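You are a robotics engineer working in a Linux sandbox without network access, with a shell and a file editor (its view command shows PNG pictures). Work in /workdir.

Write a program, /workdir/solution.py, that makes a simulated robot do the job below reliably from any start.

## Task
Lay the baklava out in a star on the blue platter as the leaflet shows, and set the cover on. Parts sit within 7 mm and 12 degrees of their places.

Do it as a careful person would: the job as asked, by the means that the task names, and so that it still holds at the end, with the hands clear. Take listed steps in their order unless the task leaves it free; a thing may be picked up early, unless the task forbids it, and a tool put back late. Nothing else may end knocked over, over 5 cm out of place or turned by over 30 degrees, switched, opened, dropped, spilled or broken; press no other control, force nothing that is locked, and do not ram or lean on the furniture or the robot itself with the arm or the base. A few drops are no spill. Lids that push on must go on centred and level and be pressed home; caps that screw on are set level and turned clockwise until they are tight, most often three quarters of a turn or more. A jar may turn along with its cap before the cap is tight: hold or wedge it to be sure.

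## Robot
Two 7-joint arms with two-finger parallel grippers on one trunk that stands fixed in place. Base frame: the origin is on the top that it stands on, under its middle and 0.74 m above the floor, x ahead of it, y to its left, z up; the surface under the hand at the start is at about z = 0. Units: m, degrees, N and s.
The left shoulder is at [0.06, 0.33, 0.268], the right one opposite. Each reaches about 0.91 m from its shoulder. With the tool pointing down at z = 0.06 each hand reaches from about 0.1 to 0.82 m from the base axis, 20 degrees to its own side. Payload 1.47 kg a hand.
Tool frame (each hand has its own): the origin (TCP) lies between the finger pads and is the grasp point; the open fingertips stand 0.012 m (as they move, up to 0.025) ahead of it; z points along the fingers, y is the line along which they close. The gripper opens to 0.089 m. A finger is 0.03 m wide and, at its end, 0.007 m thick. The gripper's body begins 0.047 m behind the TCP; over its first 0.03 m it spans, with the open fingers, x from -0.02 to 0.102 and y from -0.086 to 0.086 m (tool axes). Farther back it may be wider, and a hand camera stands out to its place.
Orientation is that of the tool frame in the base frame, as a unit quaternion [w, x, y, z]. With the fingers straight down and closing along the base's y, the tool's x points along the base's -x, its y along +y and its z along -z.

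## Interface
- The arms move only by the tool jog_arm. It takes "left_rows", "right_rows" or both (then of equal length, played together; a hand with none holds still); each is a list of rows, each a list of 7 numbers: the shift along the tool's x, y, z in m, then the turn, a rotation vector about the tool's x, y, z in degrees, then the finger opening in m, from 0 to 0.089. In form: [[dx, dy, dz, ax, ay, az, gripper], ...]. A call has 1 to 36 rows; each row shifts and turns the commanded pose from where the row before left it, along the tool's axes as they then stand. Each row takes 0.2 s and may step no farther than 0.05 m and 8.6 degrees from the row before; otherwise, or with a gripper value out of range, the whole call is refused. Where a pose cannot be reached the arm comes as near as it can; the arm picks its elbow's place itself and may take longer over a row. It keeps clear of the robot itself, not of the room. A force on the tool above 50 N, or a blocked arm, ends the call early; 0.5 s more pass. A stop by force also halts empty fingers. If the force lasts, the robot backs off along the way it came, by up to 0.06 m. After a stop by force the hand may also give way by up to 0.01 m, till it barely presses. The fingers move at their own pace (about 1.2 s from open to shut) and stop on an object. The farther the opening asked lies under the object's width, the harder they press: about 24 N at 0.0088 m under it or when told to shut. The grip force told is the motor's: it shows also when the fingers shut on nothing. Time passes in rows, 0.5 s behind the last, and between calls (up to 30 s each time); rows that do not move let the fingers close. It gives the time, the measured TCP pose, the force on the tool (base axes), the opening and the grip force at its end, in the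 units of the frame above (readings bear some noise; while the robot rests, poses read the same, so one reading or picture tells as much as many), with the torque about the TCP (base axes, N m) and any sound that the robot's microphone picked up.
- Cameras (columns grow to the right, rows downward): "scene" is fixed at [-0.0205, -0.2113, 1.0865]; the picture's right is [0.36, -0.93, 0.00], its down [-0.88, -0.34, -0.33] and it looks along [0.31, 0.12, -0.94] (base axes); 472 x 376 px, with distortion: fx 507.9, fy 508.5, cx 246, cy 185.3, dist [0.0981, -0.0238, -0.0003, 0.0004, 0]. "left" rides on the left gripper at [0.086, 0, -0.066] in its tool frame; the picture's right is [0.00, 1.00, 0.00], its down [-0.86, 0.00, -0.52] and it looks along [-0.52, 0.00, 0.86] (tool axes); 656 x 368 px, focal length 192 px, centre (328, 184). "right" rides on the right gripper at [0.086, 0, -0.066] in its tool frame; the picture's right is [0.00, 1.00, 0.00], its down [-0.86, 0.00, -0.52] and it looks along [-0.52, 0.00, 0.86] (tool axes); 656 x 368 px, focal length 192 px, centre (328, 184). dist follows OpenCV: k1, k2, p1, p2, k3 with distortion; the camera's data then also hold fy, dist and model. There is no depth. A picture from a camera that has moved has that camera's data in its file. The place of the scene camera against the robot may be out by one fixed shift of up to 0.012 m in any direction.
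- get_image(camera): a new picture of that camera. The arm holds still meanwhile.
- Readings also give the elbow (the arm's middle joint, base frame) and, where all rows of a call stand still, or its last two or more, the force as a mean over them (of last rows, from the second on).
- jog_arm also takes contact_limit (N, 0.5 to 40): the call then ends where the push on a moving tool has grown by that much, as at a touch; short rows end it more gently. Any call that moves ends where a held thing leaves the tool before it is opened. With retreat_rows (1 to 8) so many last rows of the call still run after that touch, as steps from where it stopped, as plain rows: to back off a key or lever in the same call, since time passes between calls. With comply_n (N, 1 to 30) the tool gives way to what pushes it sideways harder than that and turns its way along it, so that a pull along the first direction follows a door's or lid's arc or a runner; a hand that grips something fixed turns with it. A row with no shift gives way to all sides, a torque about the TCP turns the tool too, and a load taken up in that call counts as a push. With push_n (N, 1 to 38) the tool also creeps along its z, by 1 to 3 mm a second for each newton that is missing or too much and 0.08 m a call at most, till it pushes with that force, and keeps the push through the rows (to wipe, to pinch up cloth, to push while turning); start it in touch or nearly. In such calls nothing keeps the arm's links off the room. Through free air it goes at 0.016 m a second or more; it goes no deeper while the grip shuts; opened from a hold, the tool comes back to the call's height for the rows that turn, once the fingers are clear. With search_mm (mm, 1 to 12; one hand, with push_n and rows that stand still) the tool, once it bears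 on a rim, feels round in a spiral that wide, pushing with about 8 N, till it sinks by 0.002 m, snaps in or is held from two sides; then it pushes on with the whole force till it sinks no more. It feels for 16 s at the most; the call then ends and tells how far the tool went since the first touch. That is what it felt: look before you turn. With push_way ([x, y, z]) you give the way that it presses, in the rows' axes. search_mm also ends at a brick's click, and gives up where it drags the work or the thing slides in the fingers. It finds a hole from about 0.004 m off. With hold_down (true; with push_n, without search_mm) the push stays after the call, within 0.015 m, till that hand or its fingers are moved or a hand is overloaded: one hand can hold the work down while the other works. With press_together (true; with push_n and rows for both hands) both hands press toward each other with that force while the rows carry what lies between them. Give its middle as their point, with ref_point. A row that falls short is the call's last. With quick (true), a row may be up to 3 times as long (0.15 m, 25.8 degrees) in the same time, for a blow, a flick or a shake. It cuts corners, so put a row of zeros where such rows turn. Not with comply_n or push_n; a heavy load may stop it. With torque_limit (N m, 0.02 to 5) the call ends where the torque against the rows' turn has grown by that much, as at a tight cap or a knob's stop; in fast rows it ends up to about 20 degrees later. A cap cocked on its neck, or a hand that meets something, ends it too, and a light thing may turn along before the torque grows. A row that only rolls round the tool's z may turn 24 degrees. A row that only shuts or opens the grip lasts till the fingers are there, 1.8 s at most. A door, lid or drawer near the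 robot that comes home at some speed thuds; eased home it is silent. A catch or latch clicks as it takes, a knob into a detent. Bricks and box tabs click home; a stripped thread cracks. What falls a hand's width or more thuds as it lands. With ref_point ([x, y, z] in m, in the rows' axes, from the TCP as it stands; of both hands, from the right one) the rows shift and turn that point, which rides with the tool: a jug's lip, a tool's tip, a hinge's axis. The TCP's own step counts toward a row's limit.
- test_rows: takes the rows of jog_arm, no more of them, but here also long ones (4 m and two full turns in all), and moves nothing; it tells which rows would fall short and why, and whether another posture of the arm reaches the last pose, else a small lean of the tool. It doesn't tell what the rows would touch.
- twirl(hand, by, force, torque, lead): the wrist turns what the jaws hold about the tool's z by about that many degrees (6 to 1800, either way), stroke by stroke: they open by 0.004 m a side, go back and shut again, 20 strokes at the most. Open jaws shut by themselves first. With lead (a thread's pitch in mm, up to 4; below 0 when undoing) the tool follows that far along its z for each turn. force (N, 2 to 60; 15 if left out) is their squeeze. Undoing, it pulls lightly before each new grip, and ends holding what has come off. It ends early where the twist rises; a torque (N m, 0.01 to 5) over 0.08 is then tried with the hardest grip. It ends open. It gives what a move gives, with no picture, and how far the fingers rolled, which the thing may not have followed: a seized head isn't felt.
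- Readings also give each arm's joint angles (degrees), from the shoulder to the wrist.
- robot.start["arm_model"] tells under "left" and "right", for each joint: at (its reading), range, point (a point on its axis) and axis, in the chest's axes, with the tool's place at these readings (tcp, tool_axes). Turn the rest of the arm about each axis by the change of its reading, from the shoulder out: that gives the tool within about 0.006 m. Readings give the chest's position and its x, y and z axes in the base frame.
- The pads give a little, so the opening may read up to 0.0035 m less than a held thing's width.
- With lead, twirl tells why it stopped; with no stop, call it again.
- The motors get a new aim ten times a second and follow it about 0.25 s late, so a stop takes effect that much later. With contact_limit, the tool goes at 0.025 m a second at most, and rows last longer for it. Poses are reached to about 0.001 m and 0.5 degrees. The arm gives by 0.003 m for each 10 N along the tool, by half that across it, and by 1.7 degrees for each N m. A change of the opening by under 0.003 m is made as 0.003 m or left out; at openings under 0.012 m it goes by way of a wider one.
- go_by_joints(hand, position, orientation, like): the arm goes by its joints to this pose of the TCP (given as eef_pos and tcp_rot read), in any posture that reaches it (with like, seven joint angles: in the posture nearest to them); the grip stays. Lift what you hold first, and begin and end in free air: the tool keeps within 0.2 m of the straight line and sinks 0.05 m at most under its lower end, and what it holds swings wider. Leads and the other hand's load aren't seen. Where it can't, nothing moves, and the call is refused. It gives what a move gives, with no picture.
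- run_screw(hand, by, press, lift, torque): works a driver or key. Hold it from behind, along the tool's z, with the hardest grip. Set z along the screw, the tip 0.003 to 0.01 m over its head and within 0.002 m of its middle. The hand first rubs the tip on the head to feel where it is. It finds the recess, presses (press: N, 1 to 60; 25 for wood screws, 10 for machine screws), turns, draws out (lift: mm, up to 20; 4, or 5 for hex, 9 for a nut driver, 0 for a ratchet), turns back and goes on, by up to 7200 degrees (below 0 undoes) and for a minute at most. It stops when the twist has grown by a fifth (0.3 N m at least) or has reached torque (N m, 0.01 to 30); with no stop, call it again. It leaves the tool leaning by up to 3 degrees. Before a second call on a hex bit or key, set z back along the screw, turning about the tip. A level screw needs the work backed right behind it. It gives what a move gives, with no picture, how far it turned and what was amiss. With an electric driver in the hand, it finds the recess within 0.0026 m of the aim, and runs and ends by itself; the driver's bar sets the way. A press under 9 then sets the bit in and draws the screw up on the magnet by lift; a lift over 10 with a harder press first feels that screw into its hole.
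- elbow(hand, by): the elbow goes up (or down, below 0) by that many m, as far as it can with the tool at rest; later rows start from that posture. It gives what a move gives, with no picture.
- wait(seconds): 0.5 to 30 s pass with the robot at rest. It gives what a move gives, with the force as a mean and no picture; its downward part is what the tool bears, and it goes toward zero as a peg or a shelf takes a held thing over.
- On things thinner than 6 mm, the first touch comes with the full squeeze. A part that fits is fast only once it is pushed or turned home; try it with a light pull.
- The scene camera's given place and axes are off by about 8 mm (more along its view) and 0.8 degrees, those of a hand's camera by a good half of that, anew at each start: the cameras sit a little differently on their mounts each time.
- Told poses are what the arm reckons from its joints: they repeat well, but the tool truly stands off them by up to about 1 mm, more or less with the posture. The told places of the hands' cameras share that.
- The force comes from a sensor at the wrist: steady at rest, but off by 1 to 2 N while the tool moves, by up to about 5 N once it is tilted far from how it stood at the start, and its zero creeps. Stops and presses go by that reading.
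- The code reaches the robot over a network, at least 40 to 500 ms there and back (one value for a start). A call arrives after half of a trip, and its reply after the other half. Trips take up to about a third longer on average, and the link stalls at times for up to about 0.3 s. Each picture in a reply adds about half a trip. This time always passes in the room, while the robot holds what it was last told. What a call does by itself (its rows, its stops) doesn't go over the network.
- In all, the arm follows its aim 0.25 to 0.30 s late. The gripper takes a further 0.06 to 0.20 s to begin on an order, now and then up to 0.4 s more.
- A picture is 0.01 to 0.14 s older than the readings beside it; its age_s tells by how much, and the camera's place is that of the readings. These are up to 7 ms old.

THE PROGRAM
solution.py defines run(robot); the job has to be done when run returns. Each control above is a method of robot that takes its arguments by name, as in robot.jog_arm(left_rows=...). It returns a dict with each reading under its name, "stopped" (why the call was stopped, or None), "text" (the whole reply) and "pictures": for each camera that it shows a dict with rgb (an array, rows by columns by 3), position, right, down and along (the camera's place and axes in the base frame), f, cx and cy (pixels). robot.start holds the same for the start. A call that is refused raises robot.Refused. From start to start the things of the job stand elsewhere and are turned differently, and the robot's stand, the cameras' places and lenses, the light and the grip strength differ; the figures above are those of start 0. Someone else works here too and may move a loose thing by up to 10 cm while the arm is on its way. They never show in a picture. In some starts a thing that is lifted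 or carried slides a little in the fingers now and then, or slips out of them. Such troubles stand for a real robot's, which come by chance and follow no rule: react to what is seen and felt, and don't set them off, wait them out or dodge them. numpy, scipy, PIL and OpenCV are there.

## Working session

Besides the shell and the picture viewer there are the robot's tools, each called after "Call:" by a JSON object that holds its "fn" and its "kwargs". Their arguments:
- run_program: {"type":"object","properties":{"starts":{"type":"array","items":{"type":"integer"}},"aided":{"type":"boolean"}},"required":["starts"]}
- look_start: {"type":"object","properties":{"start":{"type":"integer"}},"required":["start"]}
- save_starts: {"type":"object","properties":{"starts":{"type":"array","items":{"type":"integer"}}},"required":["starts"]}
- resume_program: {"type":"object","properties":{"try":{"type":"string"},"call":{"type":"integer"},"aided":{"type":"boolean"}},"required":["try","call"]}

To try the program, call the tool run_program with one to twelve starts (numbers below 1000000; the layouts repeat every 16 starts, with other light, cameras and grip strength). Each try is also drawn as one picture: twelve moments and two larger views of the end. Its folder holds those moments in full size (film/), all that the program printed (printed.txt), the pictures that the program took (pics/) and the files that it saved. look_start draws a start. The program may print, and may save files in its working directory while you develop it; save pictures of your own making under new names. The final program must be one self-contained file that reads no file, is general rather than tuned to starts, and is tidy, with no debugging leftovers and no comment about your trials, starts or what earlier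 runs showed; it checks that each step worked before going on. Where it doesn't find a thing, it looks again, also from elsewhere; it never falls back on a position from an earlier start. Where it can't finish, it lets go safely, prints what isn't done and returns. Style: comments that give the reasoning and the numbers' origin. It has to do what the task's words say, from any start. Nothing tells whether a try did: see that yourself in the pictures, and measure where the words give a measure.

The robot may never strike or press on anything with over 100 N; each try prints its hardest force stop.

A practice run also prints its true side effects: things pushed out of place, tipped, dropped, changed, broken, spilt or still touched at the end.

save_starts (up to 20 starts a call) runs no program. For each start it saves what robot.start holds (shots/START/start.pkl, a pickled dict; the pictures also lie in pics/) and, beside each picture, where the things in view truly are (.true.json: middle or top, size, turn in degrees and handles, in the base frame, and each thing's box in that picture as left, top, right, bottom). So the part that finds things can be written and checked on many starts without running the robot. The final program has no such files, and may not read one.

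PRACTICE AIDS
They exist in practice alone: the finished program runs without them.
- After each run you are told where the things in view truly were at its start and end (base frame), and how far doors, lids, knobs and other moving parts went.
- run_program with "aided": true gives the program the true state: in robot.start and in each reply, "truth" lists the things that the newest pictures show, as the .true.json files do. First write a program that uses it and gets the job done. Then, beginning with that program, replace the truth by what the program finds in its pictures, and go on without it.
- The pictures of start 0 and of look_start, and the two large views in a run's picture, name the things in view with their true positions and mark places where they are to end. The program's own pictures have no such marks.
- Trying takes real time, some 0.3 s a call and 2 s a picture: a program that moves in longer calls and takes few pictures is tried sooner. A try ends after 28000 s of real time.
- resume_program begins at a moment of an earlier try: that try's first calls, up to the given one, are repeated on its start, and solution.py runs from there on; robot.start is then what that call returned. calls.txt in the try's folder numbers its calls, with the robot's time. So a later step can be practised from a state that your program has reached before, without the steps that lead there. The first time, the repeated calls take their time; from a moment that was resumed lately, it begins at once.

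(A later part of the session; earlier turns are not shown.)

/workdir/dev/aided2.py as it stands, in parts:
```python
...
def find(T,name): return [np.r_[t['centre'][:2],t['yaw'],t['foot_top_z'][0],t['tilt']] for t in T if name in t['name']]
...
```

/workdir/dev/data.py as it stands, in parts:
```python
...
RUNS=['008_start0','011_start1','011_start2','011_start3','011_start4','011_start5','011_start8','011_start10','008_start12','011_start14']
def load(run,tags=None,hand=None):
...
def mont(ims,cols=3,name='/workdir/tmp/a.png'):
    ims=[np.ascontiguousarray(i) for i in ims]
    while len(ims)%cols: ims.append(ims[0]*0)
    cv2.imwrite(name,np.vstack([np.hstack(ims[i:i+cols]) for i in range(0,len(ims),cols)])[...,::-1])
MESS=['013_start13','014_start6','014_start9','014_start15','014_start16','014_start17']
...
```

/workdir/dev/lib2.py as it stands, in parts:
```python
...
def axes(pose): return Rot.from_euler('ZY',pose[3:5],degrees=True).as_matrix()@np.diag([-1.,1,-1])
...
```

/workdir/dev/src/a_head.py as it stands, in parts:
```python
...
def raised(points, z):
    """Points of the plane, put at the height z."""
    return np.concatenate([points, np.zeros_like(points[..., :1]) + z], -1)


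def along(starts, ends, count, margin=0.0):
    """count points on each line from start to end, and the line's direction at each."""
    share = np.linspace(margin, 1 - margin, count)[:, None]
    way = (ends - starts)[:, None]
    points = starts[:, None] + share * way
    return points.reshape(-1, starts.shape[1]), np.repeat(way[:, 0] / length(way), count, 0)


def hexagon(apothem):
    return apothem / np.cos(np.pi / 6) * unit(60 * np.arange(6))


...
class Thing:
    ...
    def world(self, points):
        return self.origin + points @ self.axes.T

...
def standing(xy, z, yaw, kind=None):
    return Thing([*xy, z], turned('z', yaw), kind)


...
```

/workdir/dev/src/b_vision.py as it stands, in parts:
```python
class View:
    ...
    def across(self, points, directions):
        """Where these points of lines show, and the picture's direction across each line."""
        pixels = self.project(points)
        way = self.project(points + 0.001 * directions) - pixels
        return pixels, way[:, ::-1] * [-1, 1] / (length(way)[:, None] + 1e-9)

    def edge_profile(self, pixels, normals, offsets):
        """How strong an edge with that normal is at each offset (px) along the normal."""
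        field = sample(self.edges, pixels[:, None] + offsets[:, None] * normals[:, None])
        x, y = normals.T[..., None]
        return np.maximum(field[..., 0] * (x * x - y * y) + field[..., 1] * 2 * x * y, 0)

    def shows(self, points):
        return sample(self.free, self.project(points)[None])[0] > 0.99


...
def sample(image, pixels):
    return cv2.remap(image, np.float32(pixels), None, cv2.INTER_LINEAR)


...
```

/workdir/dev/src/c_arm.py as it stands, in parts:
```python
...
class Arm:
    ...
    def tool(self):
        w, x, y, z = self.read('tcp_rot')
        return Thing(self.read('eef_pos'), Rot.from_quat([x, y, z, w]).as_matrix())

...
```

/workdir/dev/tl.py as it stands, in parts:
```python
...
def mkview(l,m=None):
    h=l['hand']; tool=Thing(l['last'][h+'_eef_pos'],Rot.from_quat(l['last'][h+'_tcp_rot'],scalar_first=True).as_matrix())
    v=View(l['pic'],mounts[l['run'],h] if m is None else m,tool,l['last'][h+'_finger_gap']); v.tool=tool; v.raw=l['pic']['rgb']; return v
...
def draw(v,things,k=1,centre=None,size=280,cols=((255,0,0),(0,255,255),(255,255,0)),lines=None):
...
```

```bash
cd /workdir/dev; cat src/c_arm.py; cat zlog.py; cat data.py; cat tl.py
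```

```text
SIDE = {'left': 1, 'right': -1}
SHOULDER = {'left': np.array([0.06, 0.33, 0.268]), 'right': np.array([0.06, -0.33, 0.268])}
DOWN = np.diag([-1.0, 1.0, -1.0])
OPEN = 0.089


def tool_at(pose):
    return Thing(pose[:3], turned('ZYX', pose[3:]) @ DOWN)


def pose_of(xy, z, yaw, lean=0.0, roll=0.0):
    return np.array([*xy, z, yaw, lean, roll], float)


def shifted(pose, shift):
    return pose + np.r_[shift, 0, 0, 0]


def at_height(pose, z):
    return shifted(pose, (z - pose[2]) * UP)


class Arm:
    def __init__(self, robot, hand):
        self.robot, self.hand, self.reply = robot, hand, robot.start
        self.gap, self.mount = OPEN, np.zeros(6)
        self.take_measured_pose()

    def read(self, name):
        return self.reply[f'{self.hand}_{name}']

    @property
    def tool(self):
        w, x, y, z = self.read('tcp_rot')
        return Thing(self.read('eef_pos'), Rot.from_quat([x, y, z, w]).as_matrix())

    def easy_yaw(self, xy):
        return bearing(xy - SHOULDER[self.hand][:2]) + SIDE[self.hand] * 180

    def take_measured_pose(self):
        tool = self.tool
        yaw, lean, roll = Rot.from_matrix(tool.axes @ DOWN).as_euler('ZYX', degrees=True)
        wound = self.easy_yaw(tool.xy) + SIDE[self.hand] * self.read('joint angles')[6]
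        self.pose = np.r_[tool.origin, wound + wrap(yaw - wound), lean, roll]

    def rows(self, poses, step, turn):
        rows, last = [], tool_at(self.pose)
        for start, goal in zip([self.pose, *poses], poses):
            count = int(np.ceil(max(1, length((goal - start)[:3]) / step, length((goal - start)[3:]) / turn)))
            for tool in map(tool_at, np.linspace(start, goal, count + 1)[1:]):
                twist = Rot.from_matrix(last.axes.T @ tool.axes).as_rotvec(degrees=True)
                rows.append(np.r_[last.local(tool.origin), twist, self.gap].tolist())
                last = tool
        return rows

    def move(self, *poses, step=0.035, turn=7.0, gap=None, **limits):
        self.gap = self.gap if gap is None else gap
        rows = self.rows(poses, step, turn)
        for first in range(0, len(rows), 36):
            self.reply = self.robot.jog_arm(**{f'{self.hand}_rows': rows[first:first + 36]}, **limits)
            if self.reply['stopped']:
                break
        if self.reply['stopped'] or length(self.tool.origin - poses[-1][:3]) > 0.004:
            self.take_measured_pose()
            return False
        self.pose = poses[-1]
        return True

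    def grip(self, gap):
        self.move(self.pose, self.pose, gap=gap)

    def route(self, start, goal):
        def pushed_out(pose):
            for hand, shoulder in SHOULDER.items():
                away = np.r_[pose[:2] - shoulder[:2], 0]
                keep = 0.25 if hand == self.hand else 0.21
                pose = shifted(pose, away * max(0, keep / length(away) - 1))
            return pose
        poses = [start, *map(pushed_out, np.linspace(pushed_out(start), pushed_out(goal), 5)), goal]
        return [b for a, b in zip(poses, poses[1:]) if not np.allclose(a, b)] + [goal]

    def travel(self, goal, **how):
        return self.move(*self.route(self.pose, goal), **how)

    def reaches(self, poses):
        return 'every row is in reach' in self.robot.test_rows(**{f'{self.hand}_rows': self.rows(poses, 1, 60)})

    def look(self):
        picture = self.robot.get_image(camera=self.hand)['pictures'][self.hand]
        return View(picture, self.mount, self.tool, self.read('finger_gap'))


import pickle
np.set_printoptions(precision=4, suppress=True, linewidth=170)
class Spy:
    def __init__(s,r):
        s.r=r; s.start=r.start; s.Refused=r.Refused; s.log=[]; s.calls=[]; s.last=r.start; s.tag='x'; s.truth=None
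    def test_rows(s,**k):
        r=s.r.test_rows(**k)
        if 'every row is in reach' not in r: print('  test:',r['text'][:150])
        return r
    def jog_arm(s,**k):
        r=s.last=s.r.jog_arm(**k); s.calls.append({a:v for a,v in r.items() if a not in ('text','pictures')})
        extra={a:v for a,v in r.items() if not a.startswith(('left_','right_','chest')) and a not in('text','truth','pictures','time','stopped') and 'allow' not in a and 'so far' not in a}
        if extra and 'contact_limit' not in k: print('  t',r['time'],str(extra)[:200])
        return r
    def get_image(s,camera):
        import sys
        r=s.r.get_image(camera=camera); s.truth=r.get('truth')
        s.log.append(dict(tag=s.tag if s.tag!='x' else sys._getframe(2).f_code.co_name,hand=camera,cam={k:v for k,v in r['pictures'][camera].items() if k!='rgb'},truth=r.get('truth'),last={k:v for k,v in s.last.items() if k not in('pictures','truth','text','arm_model')}))
        return r
def find(T,name): return [np.r_[t['centre'][:2],t['yaw'],t['foot_top_z'][0],t['tilt']] for t in T if name in t['name']]
_run=run
def run(robot):
    global SPY
    SPY=Spy(robot)
    try: _run(SPY)
    finally: pickle.dump((SPY.log,SPY.calls),open('log.pkl','wb'))
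import pickle,glob,cv2,numpy as np
np.set_printoptions(precision=4, suppress=True, linewidth=170)
RUNS=['008_start0','011_start1','011_start2','011_start3','011_start4','011_start5','011_start8','011_start10','008_start12','011_start14']
def load(run,tags=None,hand=None):
    log=pickle.load(open(f'/workdir/runs/{run}/log.pkl','rb'))[0]
    fs=[f for f in sorted(glob.glob(f'/workdir/runs/{run}/pics/*.png')) if '/000_' not in f]
    assert len(fs)==len(log),(run,len(fs),len(log))
    out=[]
    for l,f in zip(log,fs):
        if (tags is None or l['tag'] in tags) and hand in (None,l['hand']):
            l['file']=f; l['pic']=dict(l['cam'],rgb=cv2.imread(f)[...,::-1].copy()); l['run']=run; out.append(l)
    return out
def find(T,name): return [np.r_[t['centre'][:2],t['yaw'],t['foot_top_z'][0],t['tilt']] for t in T if name in t['name']]
def mont(ims,cols=3,name='/workdir/tmp/a.png'):
    ims=[np.ascontiguousarray(i) for i in ims]
    while len(ims)%cols: ims.append(ims[0]*0)
    cv2.imwrite(name,np.vstack([np.hstack(ims[i:i+cols]) for i in range(0,len(ims),cols)])[...,::-1])
MESS=['013_start13','014_start6','014_start9','014_start15','014_start16','014_start17']
def merged(L):
    T={}
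    for l in L:
        for t in l['truth']:
            if not any(k[0]==t['name'] and np.abs(np.array(k[1:])-t['centre']).max()<0.004 for k in T): T[(t['name'],*t['centre'])]=t
    return list(T.values())
from data import *
import glob
for _f in sorted(glob.glob('/workdir/dev/src/[a-y]*.py')): exec(compile(open(_f).read(),_f,'exec'))
mounts=pickle.load(open('/workdir/dev/mounts.pkl','rb'))
def mkview(l,m=None):
    h=l['hand']; tool=Thing(l['last'][h+'_eef_pos'],Rot.from_quat(l['last'][h+'_tcp_rot'],scalar_first=True).as_matrix())
    v=View(l['pic'],mounts[l['run'],h] if m is None else m,tool,l['last'][h+'_finger_gap']); v.tool=tool; v.raw=l['pic']['rgb']; return v
def tpieces(T): return [standing(t['centre'][:2],t['foot_top_z'][0]+HEIGHT/2,t['yaw'],t['name'].split()[0]) for t in T if t['name'].endswith('baklava')]
def draw(v,things,k=1,centre=None,size=280,cols=((255,0,0),(0,255,255),(255,255,0)),lines=None):
    if centre is None: M=np.array([[k,0,0.5*k-.5],[0,k,0.5*k-.5]],float); sz=(int(656*k),int(368*k))
    else: c=v.project(centre); M=np.array([[k,0,size/2-k*c[0]],[0,k,size/2-k*c[1]]]); sz=(size,size)
    im=cv2.warpAffine(v.raw,M,sz,flags=cv2.INTER_CUBIC); im=np.clip(im*1.35,0,255).astype(np.uint8)
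    for group,col in zip(things,cols):
        for t in group:
            P,_=(lines or outline)(t,v)
            for q in v.project(P): cv2.circle(im,tuple(np.round(M@np.r_[q,1]).astype(int)),1 if k>1 else 0,col,-1)
    return im
```

```bash
cd /workdir/dev; cat lib2.py; echo ------; sed -n '/^def run/,$p' aided2.py; echo -----; cat mess.py
```

```text
import pickle, itertools
import numpy as np
from scipy.spatial.transform import Rotation as Rot
np.set_printoptions(precision=4, suppress=True, linewidth=160)
SIDE={'left':1,'right':-1}
COLUMN={'left':np.array([0.06,0.33]),'right':np.array([0.06,-0.33])}
def unit(d): return np.array([np.cos(np.radians(d)),np.sin(np.radians(d))])
def bearing(v): return np.degrees(np.arctan2(v[1],v[0]))
def wrap(a,p=360): return (a+p/2)%p-p/2
def axes(pose): return Rot.from_euler('ZY',pose[3:5],degrees=True).as_matrix()@np.diag([-1.,1,-1])
HAND=np.array([[0.102,0.015,-0.055],[0.102,-0.015,-0.055],[0.102,0,-0.085],[0.02,0.068,-0.06],[-0.02,0.068,-0.06],[0.02,-0.068,-0.06],[-0.02,-0.068,-0.06],[-0.057,0.02,-0.10],[-0.057,-0.02,-0.10],[-0.035,0.05,-0.08],[-0.035,-0.05,-0.08],[0.035,0.05,-0.08],[0.035,-0.05,-0.08]])
def cost(h,pose):
    R=axes(pose); w=pose[:3]-0.247*R[:,2]-np.r_[COLUMN[h],0.268]
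    d=np.linalg.norm(w)
    twist=SIDE[h]*(pose[3]-bearing(w))-180
    P=pose[:3]+HAND@R.T
    c=0
    def pen(margin,soft): return max(0,1-margin/soft)**2*(1 if margin>0 else 10)
    c+=pen(d-0.19,0.04)+pen(0.715-d,0.04)+pen(165-abs(twist),30)
    for col in COLUMN.values(): c+=pen(np.linalg.norm(P[:,:2]-col,axis=1).min()-0.077,0.01)
    c+=pen(np.linalg.norm(P[:,:2]-[0.03,0],axis=1).min()-0.07,0.03)
    c+=pen((0.465+0.53*P[:,2]-P[:,0]).min(),0.03)
    c+=pen(P[:,2].min()-0.04,0.02)
    o=COLUMN['left' if h=='right' else 'right']
    c+=pen(np.linalg.norm(w[:2]+COLUMN[h]-o)-0.15,0.08)
    return c
class Arm:
    def __init__(s,job,h):
        s.job=job; s.h=h; s.gap=0.089; s.sync()
    def read(s,k): return s.job.last[s.h+'_'+k]
    def sync(s):
        p=np.array(s.read('eef_pos')); q=s.read('tcp_rot'); s.R=Rot.from_quat(q,scalar_first=True).as_matrix()
        yaw,lean,_=Rot.from_matrix(s.R@np.diag([-1.,1,-1])).as_euler('ZYX',degrees=True)
        near=bearing(p[:2]-COLUMN[s.h])+SIDE[s.h]*(180+s.read('joint angles')[6])
        s.pose=np.r_[p,near+wrap(yaw-near),lean]
    def rows(s,poses,step,turn):
        rows=[]; cur=s.pose; R=s.R
        for goal in poses:
            d=goal-cur; n=int(max(1,np.ceil(np.linalg.norm(d[:3])/step),np.ceil(np.linalg.norm(d[3:])/turn)))
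            for i in range(1,n+1):
                Rn=axes(cur+d*i/n)
                rows.append([float(v) for v in (*(R.T@d[:3]/n),*Rot.from_matrix(R.T@Rn).as_rotvec(degrees=True),s.gap)]); R=Rn
            cur=goal
        return rows
    def move(s,*poses,step=0.035,turn=7.5,gap=None,**kw):
        if gap is not None: s.gap=gap
        poses=[np.array(p,float) for p in poses]
        rows=s.rows(poses,step,turn)
        for i in range(0,len(rows),36):
            r=s.job.call('jog_arm',**{s.h+'_rows':rows[i:i+36]},**kw)
            if r['stopped']: break
        if r['stopped'] or np.linalg.norm(s.read('eef_pos')-poses[-1][:3])>0.004:
            if 'contact_limit' not in kw: print('  SHORT',s.h,poses[-1],s.read('eef_pos'),s.read('joint angles'),r['stopped'])
            s.sync(); return False
        s.pose=poses[-1]; s.R=axes(s.pose); return True
    def grip(s,gap,n=2):
        s.gap=gap; s.job.call('jog_arm',**{s.h+'_rows':[[0,0,0,0,0,0,gap]]*n})
    def route(s,a,b):
        def out(p):
            p=np.array(p,float)
            for h,col in COLUMN.items():
                v=p[:2]-col; r=np.linalg.norm(v); lim=0.25 if h==s.h else 0.21
                if r<lim: p[:2]=col+v*lim/r
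            return p
        a1,b1=out(a),out(b)
        pts=[a1]+[out(a1+(b1-a1)*t) for t in (.25,.5,.75)]+[b1,np.array(b,float)]
        res=[];last=a
        for p in pts:
            if np.abs(p-last).max()>1e-6: res.append(p); last=p
        return res or [np.array(b,float)]
    def travel(s,goal,**kw):
        goal=np.array(goal,float)
        return s.move(*s.route(s.pose,goal),**kw)
    def test(s,poses):
        r=s.job.robot.test_rows(**{s.h+'_rows':s.rows(poses,1,60)})
        ok='every row is in reach' in r
        if not ok: print('  test:',r['text'][:160])
        return ok
def at(p,z): p=np.array(p,float); p[2]=z; return p
def up(p,dz): return at(p,p[2]+dz)
def grasp_pose(xy,floor,yaw,lean):
    z=floor+0.005+0.0125*np.cos(np.radians(lean))+0.015*abs(np.sin(np.radians(lean)))
    p=np.r_[xy,z,yaw,lean]; p[:3]-=0.012*axes(p)[:,2]; return p
class Job:
    def __init__(s,robot):
        s.robot=robot; s.last=robot.start; s.arms={h:Arm(s,h) for h in SIDE}; s.log=[]; s.active=None; s.calls=[]
    def call(s,name,**kw):
        r=getattr(s.robot,name)(**kw); s.last=r
        extra={k:v for k,v in r.items() if not k.startswith(('left_','right_','chest')) and k not in('text','truth','pictures','time','stopped') and 'allow' not in k}
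        if extra and 'contact_limit' not in kw: print('  t',r['time'],extra)
        s.calls.append({k:v for k,v in r.items() if k not in ('text','pictures')})
        return r
    def pic(s,h,tag):
        r=s.robot.get_image(camera=h)
        s.log.append(dict(tag=tag,hand=h,cam={k:v for k,v in r['pictures'][h].items() if k!='rgb'},truth=r.get('truth'),last={k:v for k,v in s.last.items() if k not in('pictures','truth','text')}))
        return r['truth']
    def park(s,h):
        a=s.arms[h]
        a.move(at(a.pose,max(a.pose[2],0.17)))
        a.travel([0.36,SIDE[h]*0.56,0.24,SIDE[h]*110,0])
    def use(s,h):
        if s.active not in (None,h): s.park(s.active)
        s.active=h; return s.arms[h]
    def plans(s,piece,slot):
        out=[]
        for h in SIDE:
            for off in (30,-30):
                for lean in (0,10,20,-10,-20,30):
                    def best(t,floor):
                        ps=[grasp_pose(t[:2],floor,t[2]+off+180*k,lean) for k in range(-4,5)]
                        return sorted([(cost(h,p)+0.1*(abs(p[3]-SIDE[h]*90)/90)**2,p) for p in ps if -90<SIDE[h]*p[3]<400],key=lambda c:c[0])[:2]
                    for (c1,p1),(c2,p2) in itertools.product(best(piece,piece[3]),best(slot,0.007)):
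                        out.append((c1+c2+abs(lean)/60+0.3*(h!=s.active),h,p1,p2,piece,slot))
        return out
def find(T,name): return [np.r_[t['centre'][:2],t['yaw'],t['foot_top_z'][0],t['tilt']] for t in T if name in t['name']]
def nearest(L,p): return min(L,key=lambda q:np.linalg.norm(q[:2]-p[:2])) if L else None
------
def run(robot):
    j=Job(robot)
    try: main(j)
    finally: pickle.dump((j.log,j.calls),open('log.pkl','wb'))
    print('\n'*3000)
-----

def run(robot):
    L,R=Arm(robot,'left'),Arm(robot,'right')
    for a in (L,R):
        p=a.pose.copy(); p[0]=min(p[0],0.38); p[2]=max(p[2],0.27); a.move(p)
    def park(a): a.move(at_height(a.pose,max(a.pose[2],0.17))); a.travel(pose_of([0.36,SIDE[a.hand]*0.56],0.24,SIDE[a.hand]*110))
    def survey(a,xy,z,tag):
        robot.tag=tag; ys=a.easy_yaw(xy)+np.array([-105,0,105])
        if abs(a.pose[3]-ys[2])<abs(a.pose[3]-ys[0]): ys=ys[::-1]
        a.move(at_height(a.pose,max(a.pose[2],0.15))); T={}
        for y in ys:
            if not a.travel(pose_of(xy,z,y),gap=OPEN): print('SHORT survey',xy,y,a.pose,a.read('joint angles'))
            a.look(); T.update({(t['name'],*np.round(t['centre'],3)):t for t in robot.truth})
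        return list(T.values())
    park(R)
    L.travel(pose_of([0.3,-0.06],0.26,90,10)); robot.tag='wide'; L.look(); pl=find(robot.truth,'sided')[0]
    rng=np.random.default_rng(int(abs(pl[0]*1e5+pl[1]*1e3)))
    T=survey(L,pl[:2],0.19,'calib'); L.travel(pose_of([0.31,pl[1]+0.33],0.25,100,10)); robot.tag='wide'; L.look(); tr=find(robot.truth,'tray')[0]
    T=survey(L,tr[:2],0.21,'tray0')
    stock=[p for k in('pist','walnut','choc') for p in find(T,k) if length(p[:2]-SHOULDER['left'][:2])>0.21 and p[0]>0.23]
    rng.shuffle(stock); put=[]
    modes=['platter','near','side','table','onrim','crowd','side2','drop']
    for i,(p,mode) in enumerate(zip(stock,modes)):
        yaw=100+wrap(p[2]-30-100,180); g=pose_of(p[:2],0.0335,yaw)
        L.travel(at_height(g,0.1),gap=0.05); robot.tag='hover'; L.look()
        if min(length(q[:2]-p[:2]) for q in find(robot.truth,'o baklava')+find(robot.truth,'t baklava')+find(robot.truth,'e baklava'))<0.003:
            L.move(at_height(g,0.061),at_height(g,0.061),step=0.012); robot.tag='low'; L.look()
            L.move(at_height(g,0.0335 if i%2==0 else rng.uniform(0.036,0.046)),step=0.005,contact_limit=3); L.grip(0.0328); L.move(at_height(g,0.095),at_height(g,0.095),step=0.012)
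            if i<3: robot.tag='lifted'; L.look()
            y=rng.uniform(50,150); roll=0; z=0.052
            if mode=='platter': xy=pl[:2]+rng.uniform(-.04,.04,2)
            if mode=='near': xy=put[0]+0.046*unit(rng.uniform(0,360)); z=0.062
            if mode=='side': xy=pl[:2]+0.065*unit(bearing(pl[:2]-put[-1])); roll=rng.choice([-65,65]); z=0.068; y=rng.uniform(150,180) if roll>0 else rng.uniform(150,180); roll=74
            if mode=='table': xy=(pl[:2]+tr[:2])/2+[rng.choice([-.07,.07]),-0.025]
            if mode=='onrim': xy=pl[:2]+0.1*unit(rng.uniform(0,360)); z=0.06
            if mode=='crowd': xy=p[:2]+0.033*unit(rng.uniform(0,360)); z=0.062
            if mode=='side2': xy=stock[0][:2]; roll=74; z=0.068; y=rng.uniform(100,130)
            if mode=='drop': xy=pl[:2]+rng.uniform(-.05,.05,2); z=0.09
            if not L.travel(pose_of(xy,0.095,y)): print('SHORT carry')
            robot.tag='over'; L.look()
            way=[pose_of(xy,0.105,y,0,roll),pose_of(xy,z,y,0,roll)]
            if roll and not L.reaches(way): way=[w*[1,1,1,1,1,-1] for w in way]
            if roll and not L.reaches(way): way=[w*[1,1,1,1,1,0] for w in way]
            L.move(way[0]); L.move(way[1],step=0.005,contact_limit=4)
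            print(mode,L.pose); L.grip(0.06 if roll else 0.04)
            L.move(shifted(L.pose,-0.04*L.tool.axes[:,2]),pose_of(xy,0.13,y)); put.append(xy)
        else: put.append(pl[:2]); print('moved')
        if i in (3,min(7,len(stock)-1)):
            survey(L,pl[:2],0.19,f'mess{i>3}'); T=survey(L,tr[:2],0.21,f'mess{i>3}')
    park(L)
    T=survey(R,pl[:2],0.19,'calib'); cv=find(T,'cover')[0]
    R.move(at_height(R.pose,0.23))
    away=cv[:2]-SHOULDER['right'][:2]; c=SHOULDER['right'][:2]+away*max(1,0.25/length(away))
    T=survey(R,c,0.22,'cover')
```

```bash
cd /workdir/dev; cat t6.py t8.py t9.py t4.py mont.py; ls /workdir/runs; cat kin.py
```

```text
from tl import *
import time
for r in MESS+RUNS:
  for h in ('left','right'):
    t0=time.time(); L=load(r,['calib'],h); m=np.zeros(6); V=[mkview(l,m) for l in L]; t=find(L[0]['truth'],'sided')[0]
    C=scan(V,PLATTER_RIM,PLATTER,np.arange(-120,-60,4),0.004,3)
    out=[]
    for c in C[::-1]:
        m[:]=0; p,s=fit_platter(standing(c.xy,0,c.yaw),V,calibrate=True); out.append((round(float(c.sc),2),round(float(s),2)))
    print(r,h,out[::-1],((p.xy-t[:2])*1e3).round(1),round(wrap(p.yaw-t[2],60),1),(m*[1e3,1e3,1e3,1,1,1]).round(1),round(time.time()-t0,2))
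    mounts[r,h]=m.copy()
  if r in MESS:
    for tag in ('tray0','messTrue'):
        L=load(r,[tag]); V=[mkview(l) for l in L]; t=find(merged(L),'tray')[0]
        for c in scan(V,TRAY_RIM,TRAY,np.arange(0,180,4),0.004,3):
            p,s=fit(standing(c.xy,0,c.yaw),V,tray_lines,SLIDE*[1.5,1.5,1,1,1,0.25]); print('   tray',round(c.sc,2),round(s,2),((p.xy-t[:2])*1e3).round(1),round(wrap(p.yaw-t[2],180),1),end=';')
        print()
pickle.dump(mounts,open('mounts.pkl','wb'))
from tl import *
import time
ims=[]
for r in MESS:
    for tag in (('tray0','calib'),('messFalse',),('messTrue',)):
        L=load(r,tag,'left'); V=[mkview(l) for l in L]; T=merged(L); t=find(T,'tray')[0]; p=find(T,'sided')[0]
        tr=standing(t[:2],0,t[2]); pl=standing(p[:2],0,p[2])
        floor=lambda xy: 0.007 if outside(xy,pl.flat(PLATTER))<0 else 0.004 if outside(xy,tr.flat(TRAY))<0 else 0
        t0=time.time(); F=find_pieces(V,floor); dt=time.time()-t0
        TP=[t for t in T if t['name'].endswith('baklava')]; used=set(); E=[]
        for f in F:
            i=np.argmin([length(f.origin-t['centre']) for t in TP]); t=TP[i]; e=length(f.origin-t['centre'])*1e3; used.add(i) if e<8 else 0
            if e>2.5 or t['tilt'] or f.tilt>1 or f.kind!=t['name'].split()[0]: print('   ',f.kind,f.origin.round(3),round(wrap(f.yaw,180)),round(f.tilt),round(f.score,2),'true',t['name'][:4],t['centre'],t['yaw'],t['tilt'])
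            else: E.append([e,abs(wrap(f.yaw-t['yaw'],180)),f.score,f.sign])
            if t['tilt']: ims+=[draw(v,[[f]],3,f.origin,230) for v in sorted(V,key=lambda v:length(v.eye-f.origin))[:3]]
        print(r,tag,len(F),'max err',np.max(E,0)[:2].round(1),'min score',np.min(E,0)[2:].round(2),round(dt,1),'MISSED',[(t['name'][:4],t['centre'],t['tilt']) for i,t in enumerate(TP) if i not in used])
mont(ims,9)
from tl import *
for r in MESS[:3]:
    L=load(r,('tray0','calib'),'left'); V=[mkview(l) for l in L]; P=tpieces(merged(L))
    for l,v in zip(L,V):
        o=[]
        for p in P:
            if len(outline(p,v,P)[0])>35 and length(v.eye-p.origin)<1.8*(v.eye-p.origin)[2]:
                g,s=fit_piece(p,[v],P); e=(g.xy-p.xy)*1e3; uv=v.project(p.origin); o.append('(%d,%d)%.1f,%.1f|%.2f'%(*uv,*e,s))
        print(r,l['tag'],l['cam']['age_s'],' '.join(o[:7]))
from tl import *
import time
rng=np.random.default_rng(0); res={}; bad=[]; t0=time.time()
for r in RUNS:
    for l in load(r,['survey','hover','placed','final']):
        v=mkview(l); P=tpieces(l['truth'])
        if not P: continue
        todo=P if l['tag'] in('survey','final') else [min(P,key=lambda p:length(p.xy-v.tool.xy))]
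        for p in todo:
            O=[q for q in P if q is not p]
            if len(outline(p,v,O)[0])<35: continue
            g,s=fit(p.moved(rng.uniform(-3,3,3)@SLIDE),[v],lambda t,v:outline(t,v,O))
            e=(g.xy-p.xy)*1e3; d=p.xy-v.eye[:2]; d/=length(d)
            res.setdefault((l['tag'],p.kind),[]).append([length(e),e@d,wrap(g.yaw-p.yaw),s])
            if length(e)>2.6 or s<0.5:
                im=draw(v,[[p],[g]],3,p.origin); cv2.putText(im,f"{r[4:]} {l['tag']} {length(e):.1f} {s:.2f}",(2,12),0,0.45,(255,255,0)); bad.append(im)
for k,a in sorted(res.items()):
    a=np.array(a); print(k,len(a),'err med/95/max',np.percentile(a[:,0],[50,95,100]).round(1),'radial',a[:,1].mean().round(2),'yaw',np.abs(a[:,2]).max().round(1),'score',np.percentile(a[:,3],[0,5,50]).round(2))
print(len(bad),time.time()-t0); mont(bad[:35],7)
import sys,glob,cv2,numpy as np
d=sys.argv[1]; a=int(sys.argv[2]); n=int(sys.argv[3]); cols=int(sys.argv[4]) if len(sys.argv)>4 else 3
fs=[f for f in sorted(glob.glob(d+'/pics/*.png')) if '/000_' not in f][a:a+n]
ims=[]
for f in fs:
    i=cv2.resize(cv2.imread(f),(656,368)); cv2.putText(i,f.split('/')[-1],(5,360),0,0.5,(0,255,255)); ims.append(i)
while len(ims)%cols: ims.append(ims[0]*0)
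cv2.imwrite('tmp/a.png',np.vstack([np.hstack(ims[i:i+cols]) for i in range(0,len(ims),cols)]))
002_start0
003_start0
004_start0
005_start12
006_start12
007_start12
008_start0
008_start12
009_start0
010_start16
011_start1
011_start10
011_start14
011_start2
011_start3
011_start4
011_start5
011_start8
012_start14
012_start2
013_start11
013_start13
013_start15
013_start17
013_start18
013_start6
013_start7
013_start9
014_start15
014_start16
014_start17
014_start6
014_start9
from scipy.optimize import least_squares
class Kin:
    def __init__(s,start,h):
        m=start['arm_model'][h]; s.at=np.array(m['at']); s.rng=np.array(m['range']); c=np.array(start['chest position'])
        s.pt=np.array(m['point'])+c; s.ax=np.array(m['axis']); s.ax/=np.linalg.norm(s.ax,axis=1)[:,None]; s.tcp=np.array(m['tcp'])+c; s.R=np.array(m['tool_axes']).T
    def fk(s,q):
        Rs=Rot.from_rotvec(s.ax*np.radians(np.array(q)-s.at)[:,None]).as_matrix()
        R=np.eye(3); t=np.zeros(3); P=[];A=[]
        for i in range(7):
            P.append(R@s.pt[i]+t); A.append(R@s.ax[i])
            t=t+R@(s.pt[i]-Rs[i]@s.pt[i]); R=R@Rs[i]
        return R@s.tcp+t,R@s.R,np.array(P),np.array(A)
    def ik(s,p,R,q0,w=0.0005):
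        def f(q):
            a,b,_,_=s.fk(q); return np.r_[(a-p)*1000,Rot.from_matrix(R.T@b).as_rotvec(degrees=True)*3,w*(q-q0)]
        r=least_squares(f,np.clip(q0,s.rng[:,0]+2,s.rng[:,1]-2),bounds=(s.rng[:,0]+1,s.rng[:,1]-1))
        return r.x,np.linalg.norm(r.fun[:6])
```

View /workdir/start0/pics/000_scene.png

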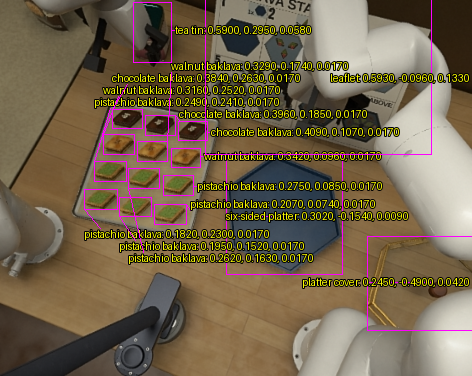

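```bash
cd /workdir/dev; cat leaf.py; sed -n '/^def main/,/^def run/p' aided2.py | tail -30; cat > t10.py <<'E'
from tl import *
ims=[]
for r,tag,i in (('014_start6','cover',1),('011_start2','coverhover',0),('011_start3','coverlift',0),('011_start3','coverdone',0)):
    l=load(r,[tag])[i]; v=mkview(l); t=find(l['truth'],'cover')[0]; print(t,v.tool.origin,v.eye)
    ims.append(draw(v,[],1.5))
mont(ims,2)
E
python t10.py
```

```text
import sys; sys.path.insert(0,'dev')
from base import *
log=pickle.load(open('runs/003_start0/log.pkl','rb'))
yaw=3.0; tilt=62.0
L=Rz(yaw); foot=np.array([0.593,-0.096,0])+L@np.array([-0.0965,0,0])
up=L@np.array([np.cos(np.radians(tilt)),0,np.sin(np.radians(tilt))]); rt=L@np.array([0,-1,0]); n=np.cross(rt,up)
def rect(c,u0,v0,w,h,s):
    u,v=np.meshgrid(u0+np.arange(-w/2,w/2)*s,v0-np.arange(-h/2,h/2)*s)
    P=foot+u[...,None]*rt+v[...,None]*up-c['position']
    z=P@c['along']
    return cv2.remap(c['rgb'],(c['cx']+c['f']*(P@c['right'])/z).astype('f4'),(c['cy']+c['f']*(P@c['down'])/z).astype('f4'),cv2.INTER_CUBIC)
def br(i): return np.clip(i*(235/np.percentile(i,95)),0,255).astype('u1')
if __name__=='__main__':
  C=[l['pictures']['right'] for l in log]
  top=[br(rect(C[9+i],-0.15+0.1*i,0.19,480,600,0.00025)) for i in range(4)]
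  bot=[br(rect(C[k],-0.15+0.1*i,0.065,480,600,0.00025)) for i,k in enumerate([8,7,6,5])]
  cv2.imwrite('tmp/a.png',np.vstack([np.hstack(top),np.hstack(bot)])[...,::-1])
  cv2.imwrite('tmp/b.png',np.hstack([br(rect(C[k],0.15,0.055,1000,1000,0.0001)) for k in (4,5)])[...,::-1])
                a.move(at(a.pose,0.16),gap=0.089); T=j.pic(h,'lost'); now=nearest([p for p in find(T,kind) if all(np.linalg.norm(p[:2]-q[:2])>0.008 for q in done+stock[kind])],a.pose); print('  lies',now)
                if now is not None and now[4]<10: stock[kind].append(now)
                continue
            now=find(T,'sided')
            if now and np.linalg.norm(now[0][:2]-pl[:2])>0.002:
                print('  MOVED platter',pl,now[0]); pl=now[0]; s2=slot(sl[3]); p2=p2+np.r_[s2[:2]-sl[:2],0,wrap(s2[2]-sl[2],180),0]; sl=s2; a.move(up(p2,0.037)); T=j.pic(h,'over')
            held=nearest([p for p in find(T,kind) if p[3]>0.02],sl)
            if held is not None: print('  held err',((held[:2]-sl[:2])*1000).round(1),wrap(held[2]-sl[2],180),held[3:])
            if held is not None and np.linalg.norm(held[:2]-sl[:2])>0.0025 or held is not None and (held[4]>2 or abs(held[3]-0.0435)>0.003): print('  SLID')
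            y=axes(p2)[:2,1]; y=y*np.sign(y@(sl[:2]-pl[:2])); y=np.r_[y,0,0,0]
            a.move(up(p2,0.03)+y*0.004,up(p2,0.007)+y*0.004,up(p2,0.005)+y*0.0008,step=0.01); a.move(up(p2,-0.003)+y*0.0008,step=0.0015,contact_limit=2); print('  touch',round((a.pose[2]-p2[2])*1000,1),a.read('force'))
            a.move(a.pose+y*0.0005,a.pose+y*0.0005,gap=0.0375); done.append(sl)
            a.move(up(a.pose,0.01),up(a.pose,0.025),up(a.pose,0.085))
            T=j.pic(h,'placed'); now=nearest(find(T,kind),sl); print('  placed err',((now[:2]-sl[:2])*1000).round(1),wrap(now[2]-sl[2],180),now[3:])
            todo.remove(sl[3])
    a=j.use('right'); h='right'
    a.travel([*pl[:2],0.17,-90,0],gap=0.089); T=j.pic(h,'final')
    a.travel([0.32,pl[1]-0.33,0.25,-90,0]); T=j.pic(h,'coverwide'); cv=find(T,'cover')[0]
    for i in range(3):
        yaw=min(-90,bearing(cv[:2]-COLUMN[h])-70)
        a.travel([*cv[:2],0.15,yaw,0],gap=0.07); T=j.pic(h,'coverhover'); now=find(T,'cover')[0]
        if np.linalg.norm(now[:2]-cv[:2])<0.002: break
        print('  MOVED cover',cv,now); cv=now
    a.move(at(a.pose,0.085),step=0.012); a.grip(0); j.pic(h,'covergrip')
    a.move(at(a.pose,0.135),step=0.01); j.pic(h,'coverlift')
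    y2=-90+wrap(yaw+pl[2]-cv[2]+90,60)
    a.travel([*pl[:2],0.135,y2,0],step=0.02,turn=4); T=j.pic(h,'coverover'); print('  cover',find(T,'cover'),find(T,'sided'),a.read('finger_gap'))
    a.move(at(a.pose,0.088),step=0.003,contact_limit=5); a.grip(0.07,1)
    a.move(at(a.pose,0.18)); T=j.pic(h,'coverdone'); print('  cover',find(T,'cover'),find(T,'sided'))
def run(robot):
[  0.265  -0.493 108.      0.      0.   ] [ 0.2653 -0.4936  0.2197] [ 0.3327 -0.5469  0.2868]
[ 0.25  -0.508 13.     0.     0.   ] [ 0.2511 -0.5071  0.1499] [ 0.2842 -0.4253  0.2161]
[  0.275  -0.426 -64.      0.049   0.   ] [ 0.275  -0.4243  0.1355] [ 0.2813 -0.3408  0.2032]
[  0.291  -0.09  -39.      0.007   0.   ] [ 0.2898 -0.0895  0.1799] [ 0.2597 -0.0111  0.2476]
```

View /workdir/tmp/a.png

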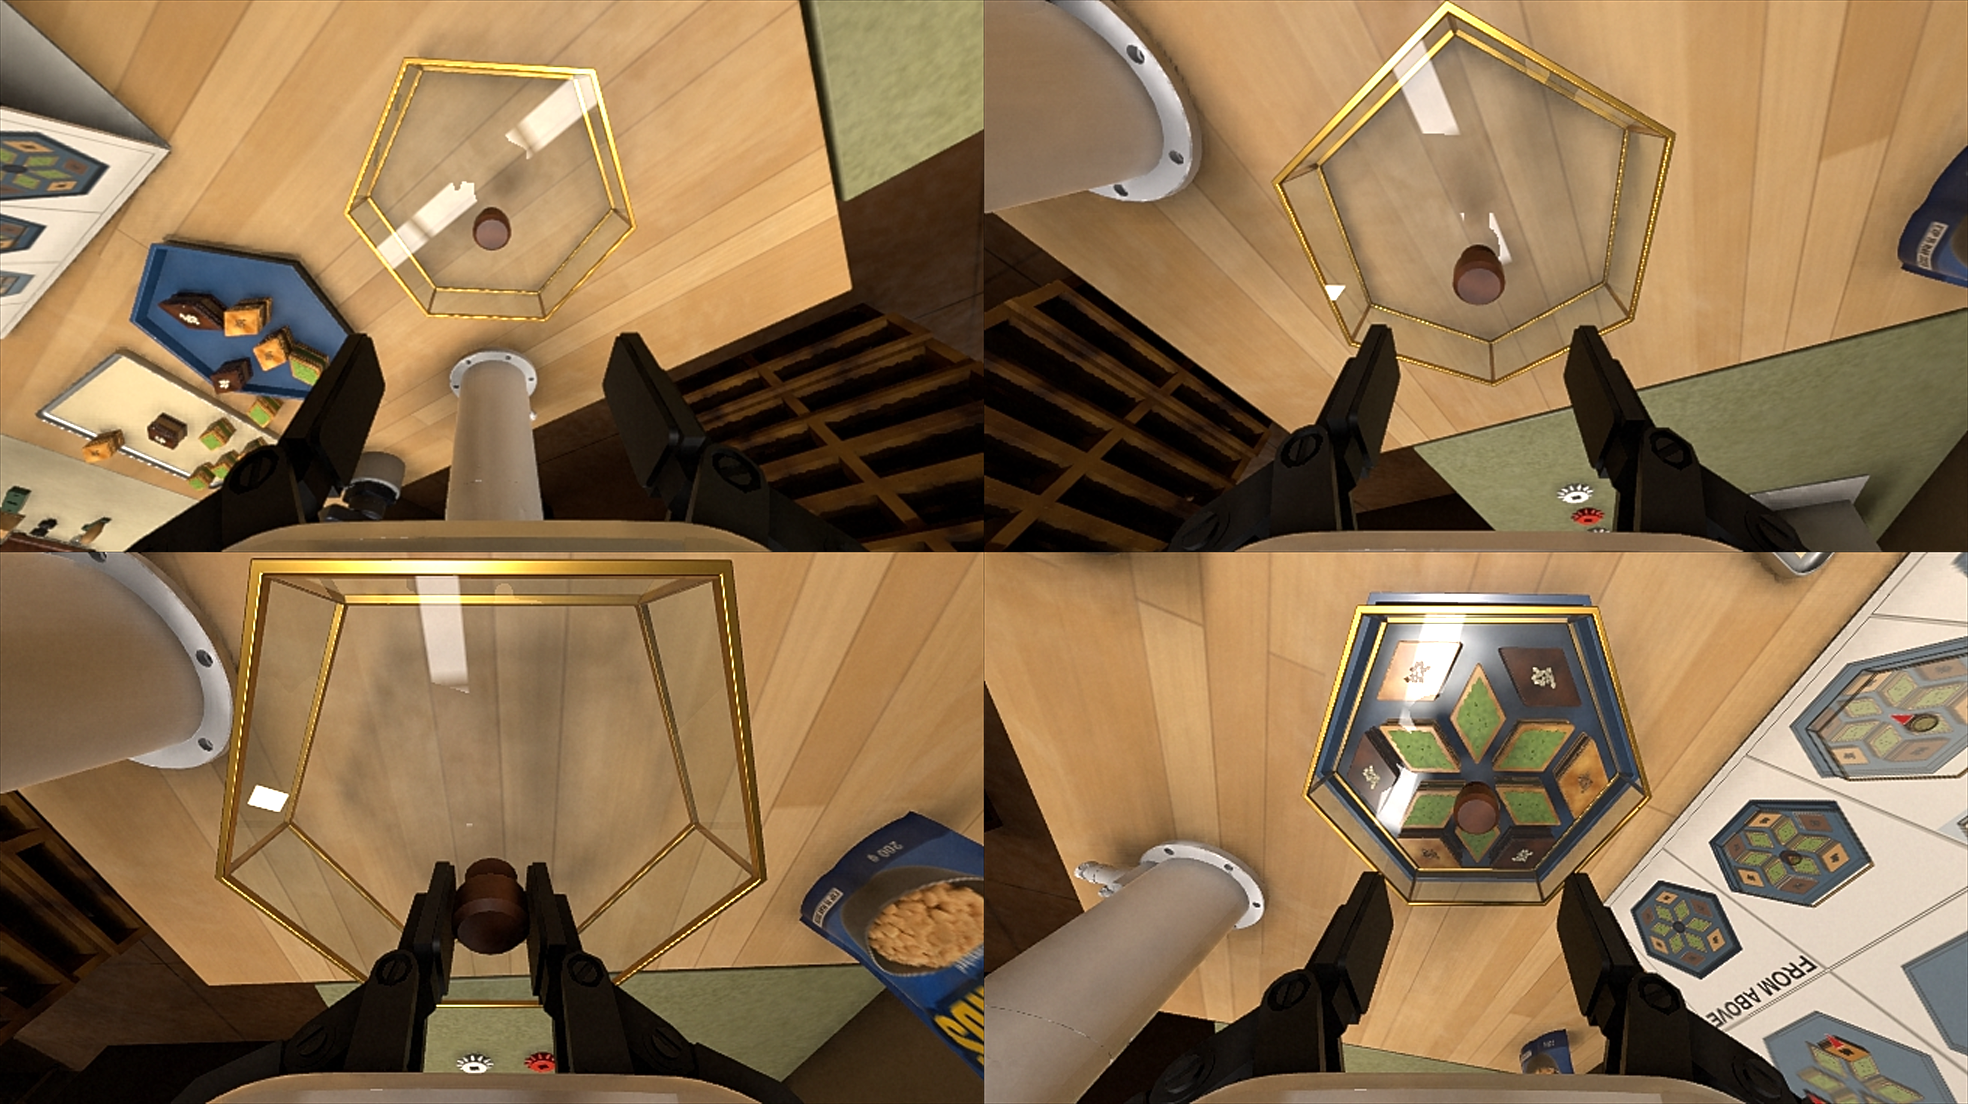

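```bash
cd /workdir/dev; cat > t11.py <<'E'
from tl import *
A=np.arange(0.095,0.118,0.0005); Z=np.arange(-0.01,0.07,0.0005)
acc=np.zeros((len(Z),len(A))); n=acc.copy(); gold=acc.copy()
for r in MESS+RUNS:
  for l in load(r,['cover','coverhover','coverlift','covergrip']):
    v=mkview(l); t=find(l['truth'],'cover')
    if not t: continue
    t=t[0]; c=standing(t[:2],t[3],t[2])
    P,W=along(hexagon(1),np.roll(hexagon(1),-1,0),6,0.15)
    W=raised(W,0)@c.axes.T
    for i,z in enumerate(Z):
        pts=c.world(raised((A[:,None,None]*P).reshape(-1,2),z)); px,nm=v.across(pts,np.tile(W,(len(A),1)))
        e=v.edge_profile(px,nm,np.zeros(1))[:,0]; s=v.shows(pts)
        col=sample(v.rgb,px[None])[0]; g=(col[:,1]-col[:,2])/(col[:,1]+col[:,2]+10)
        acc[i]+=(e/(e+0.08)*s).reshape(len(A),-1).sum(1); n[i]+=s.reshape(len(A),-1).sum(1); gold[i]+=(g*s).reshape(len(A),-1).sum(1)
acc/=n; gold/=n
for a in (acc,gold):
  for i,j in np.argwhere((a==maximum_filter(a,5))&(a>np.percentile(a,85))): print(round(A[j],4),round(Z[i],4),round(a[i,j],3))
  print()
mont([cv2.resize(cv2.applyColorMap(np.uint8(255*(a[::-1]-a.min())/np.ptp(a)),cv2.COLORMAP_JET),None,fx=5,fy=5)[...,::-1] for a in (acc,gold)],2)
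E
python t11.py
```

```text
0.114 -0.0085 0.415
0.1055 0.001 0.558
0.1075 0.006 0.446
0.1085 0.0475 0.521
0.1055 0.05 0.574
0.108 0.054 0.526
0.101 0.0575 0.459

0.1075 0.0005 0.278
0.1065 0.0515 0.363
```

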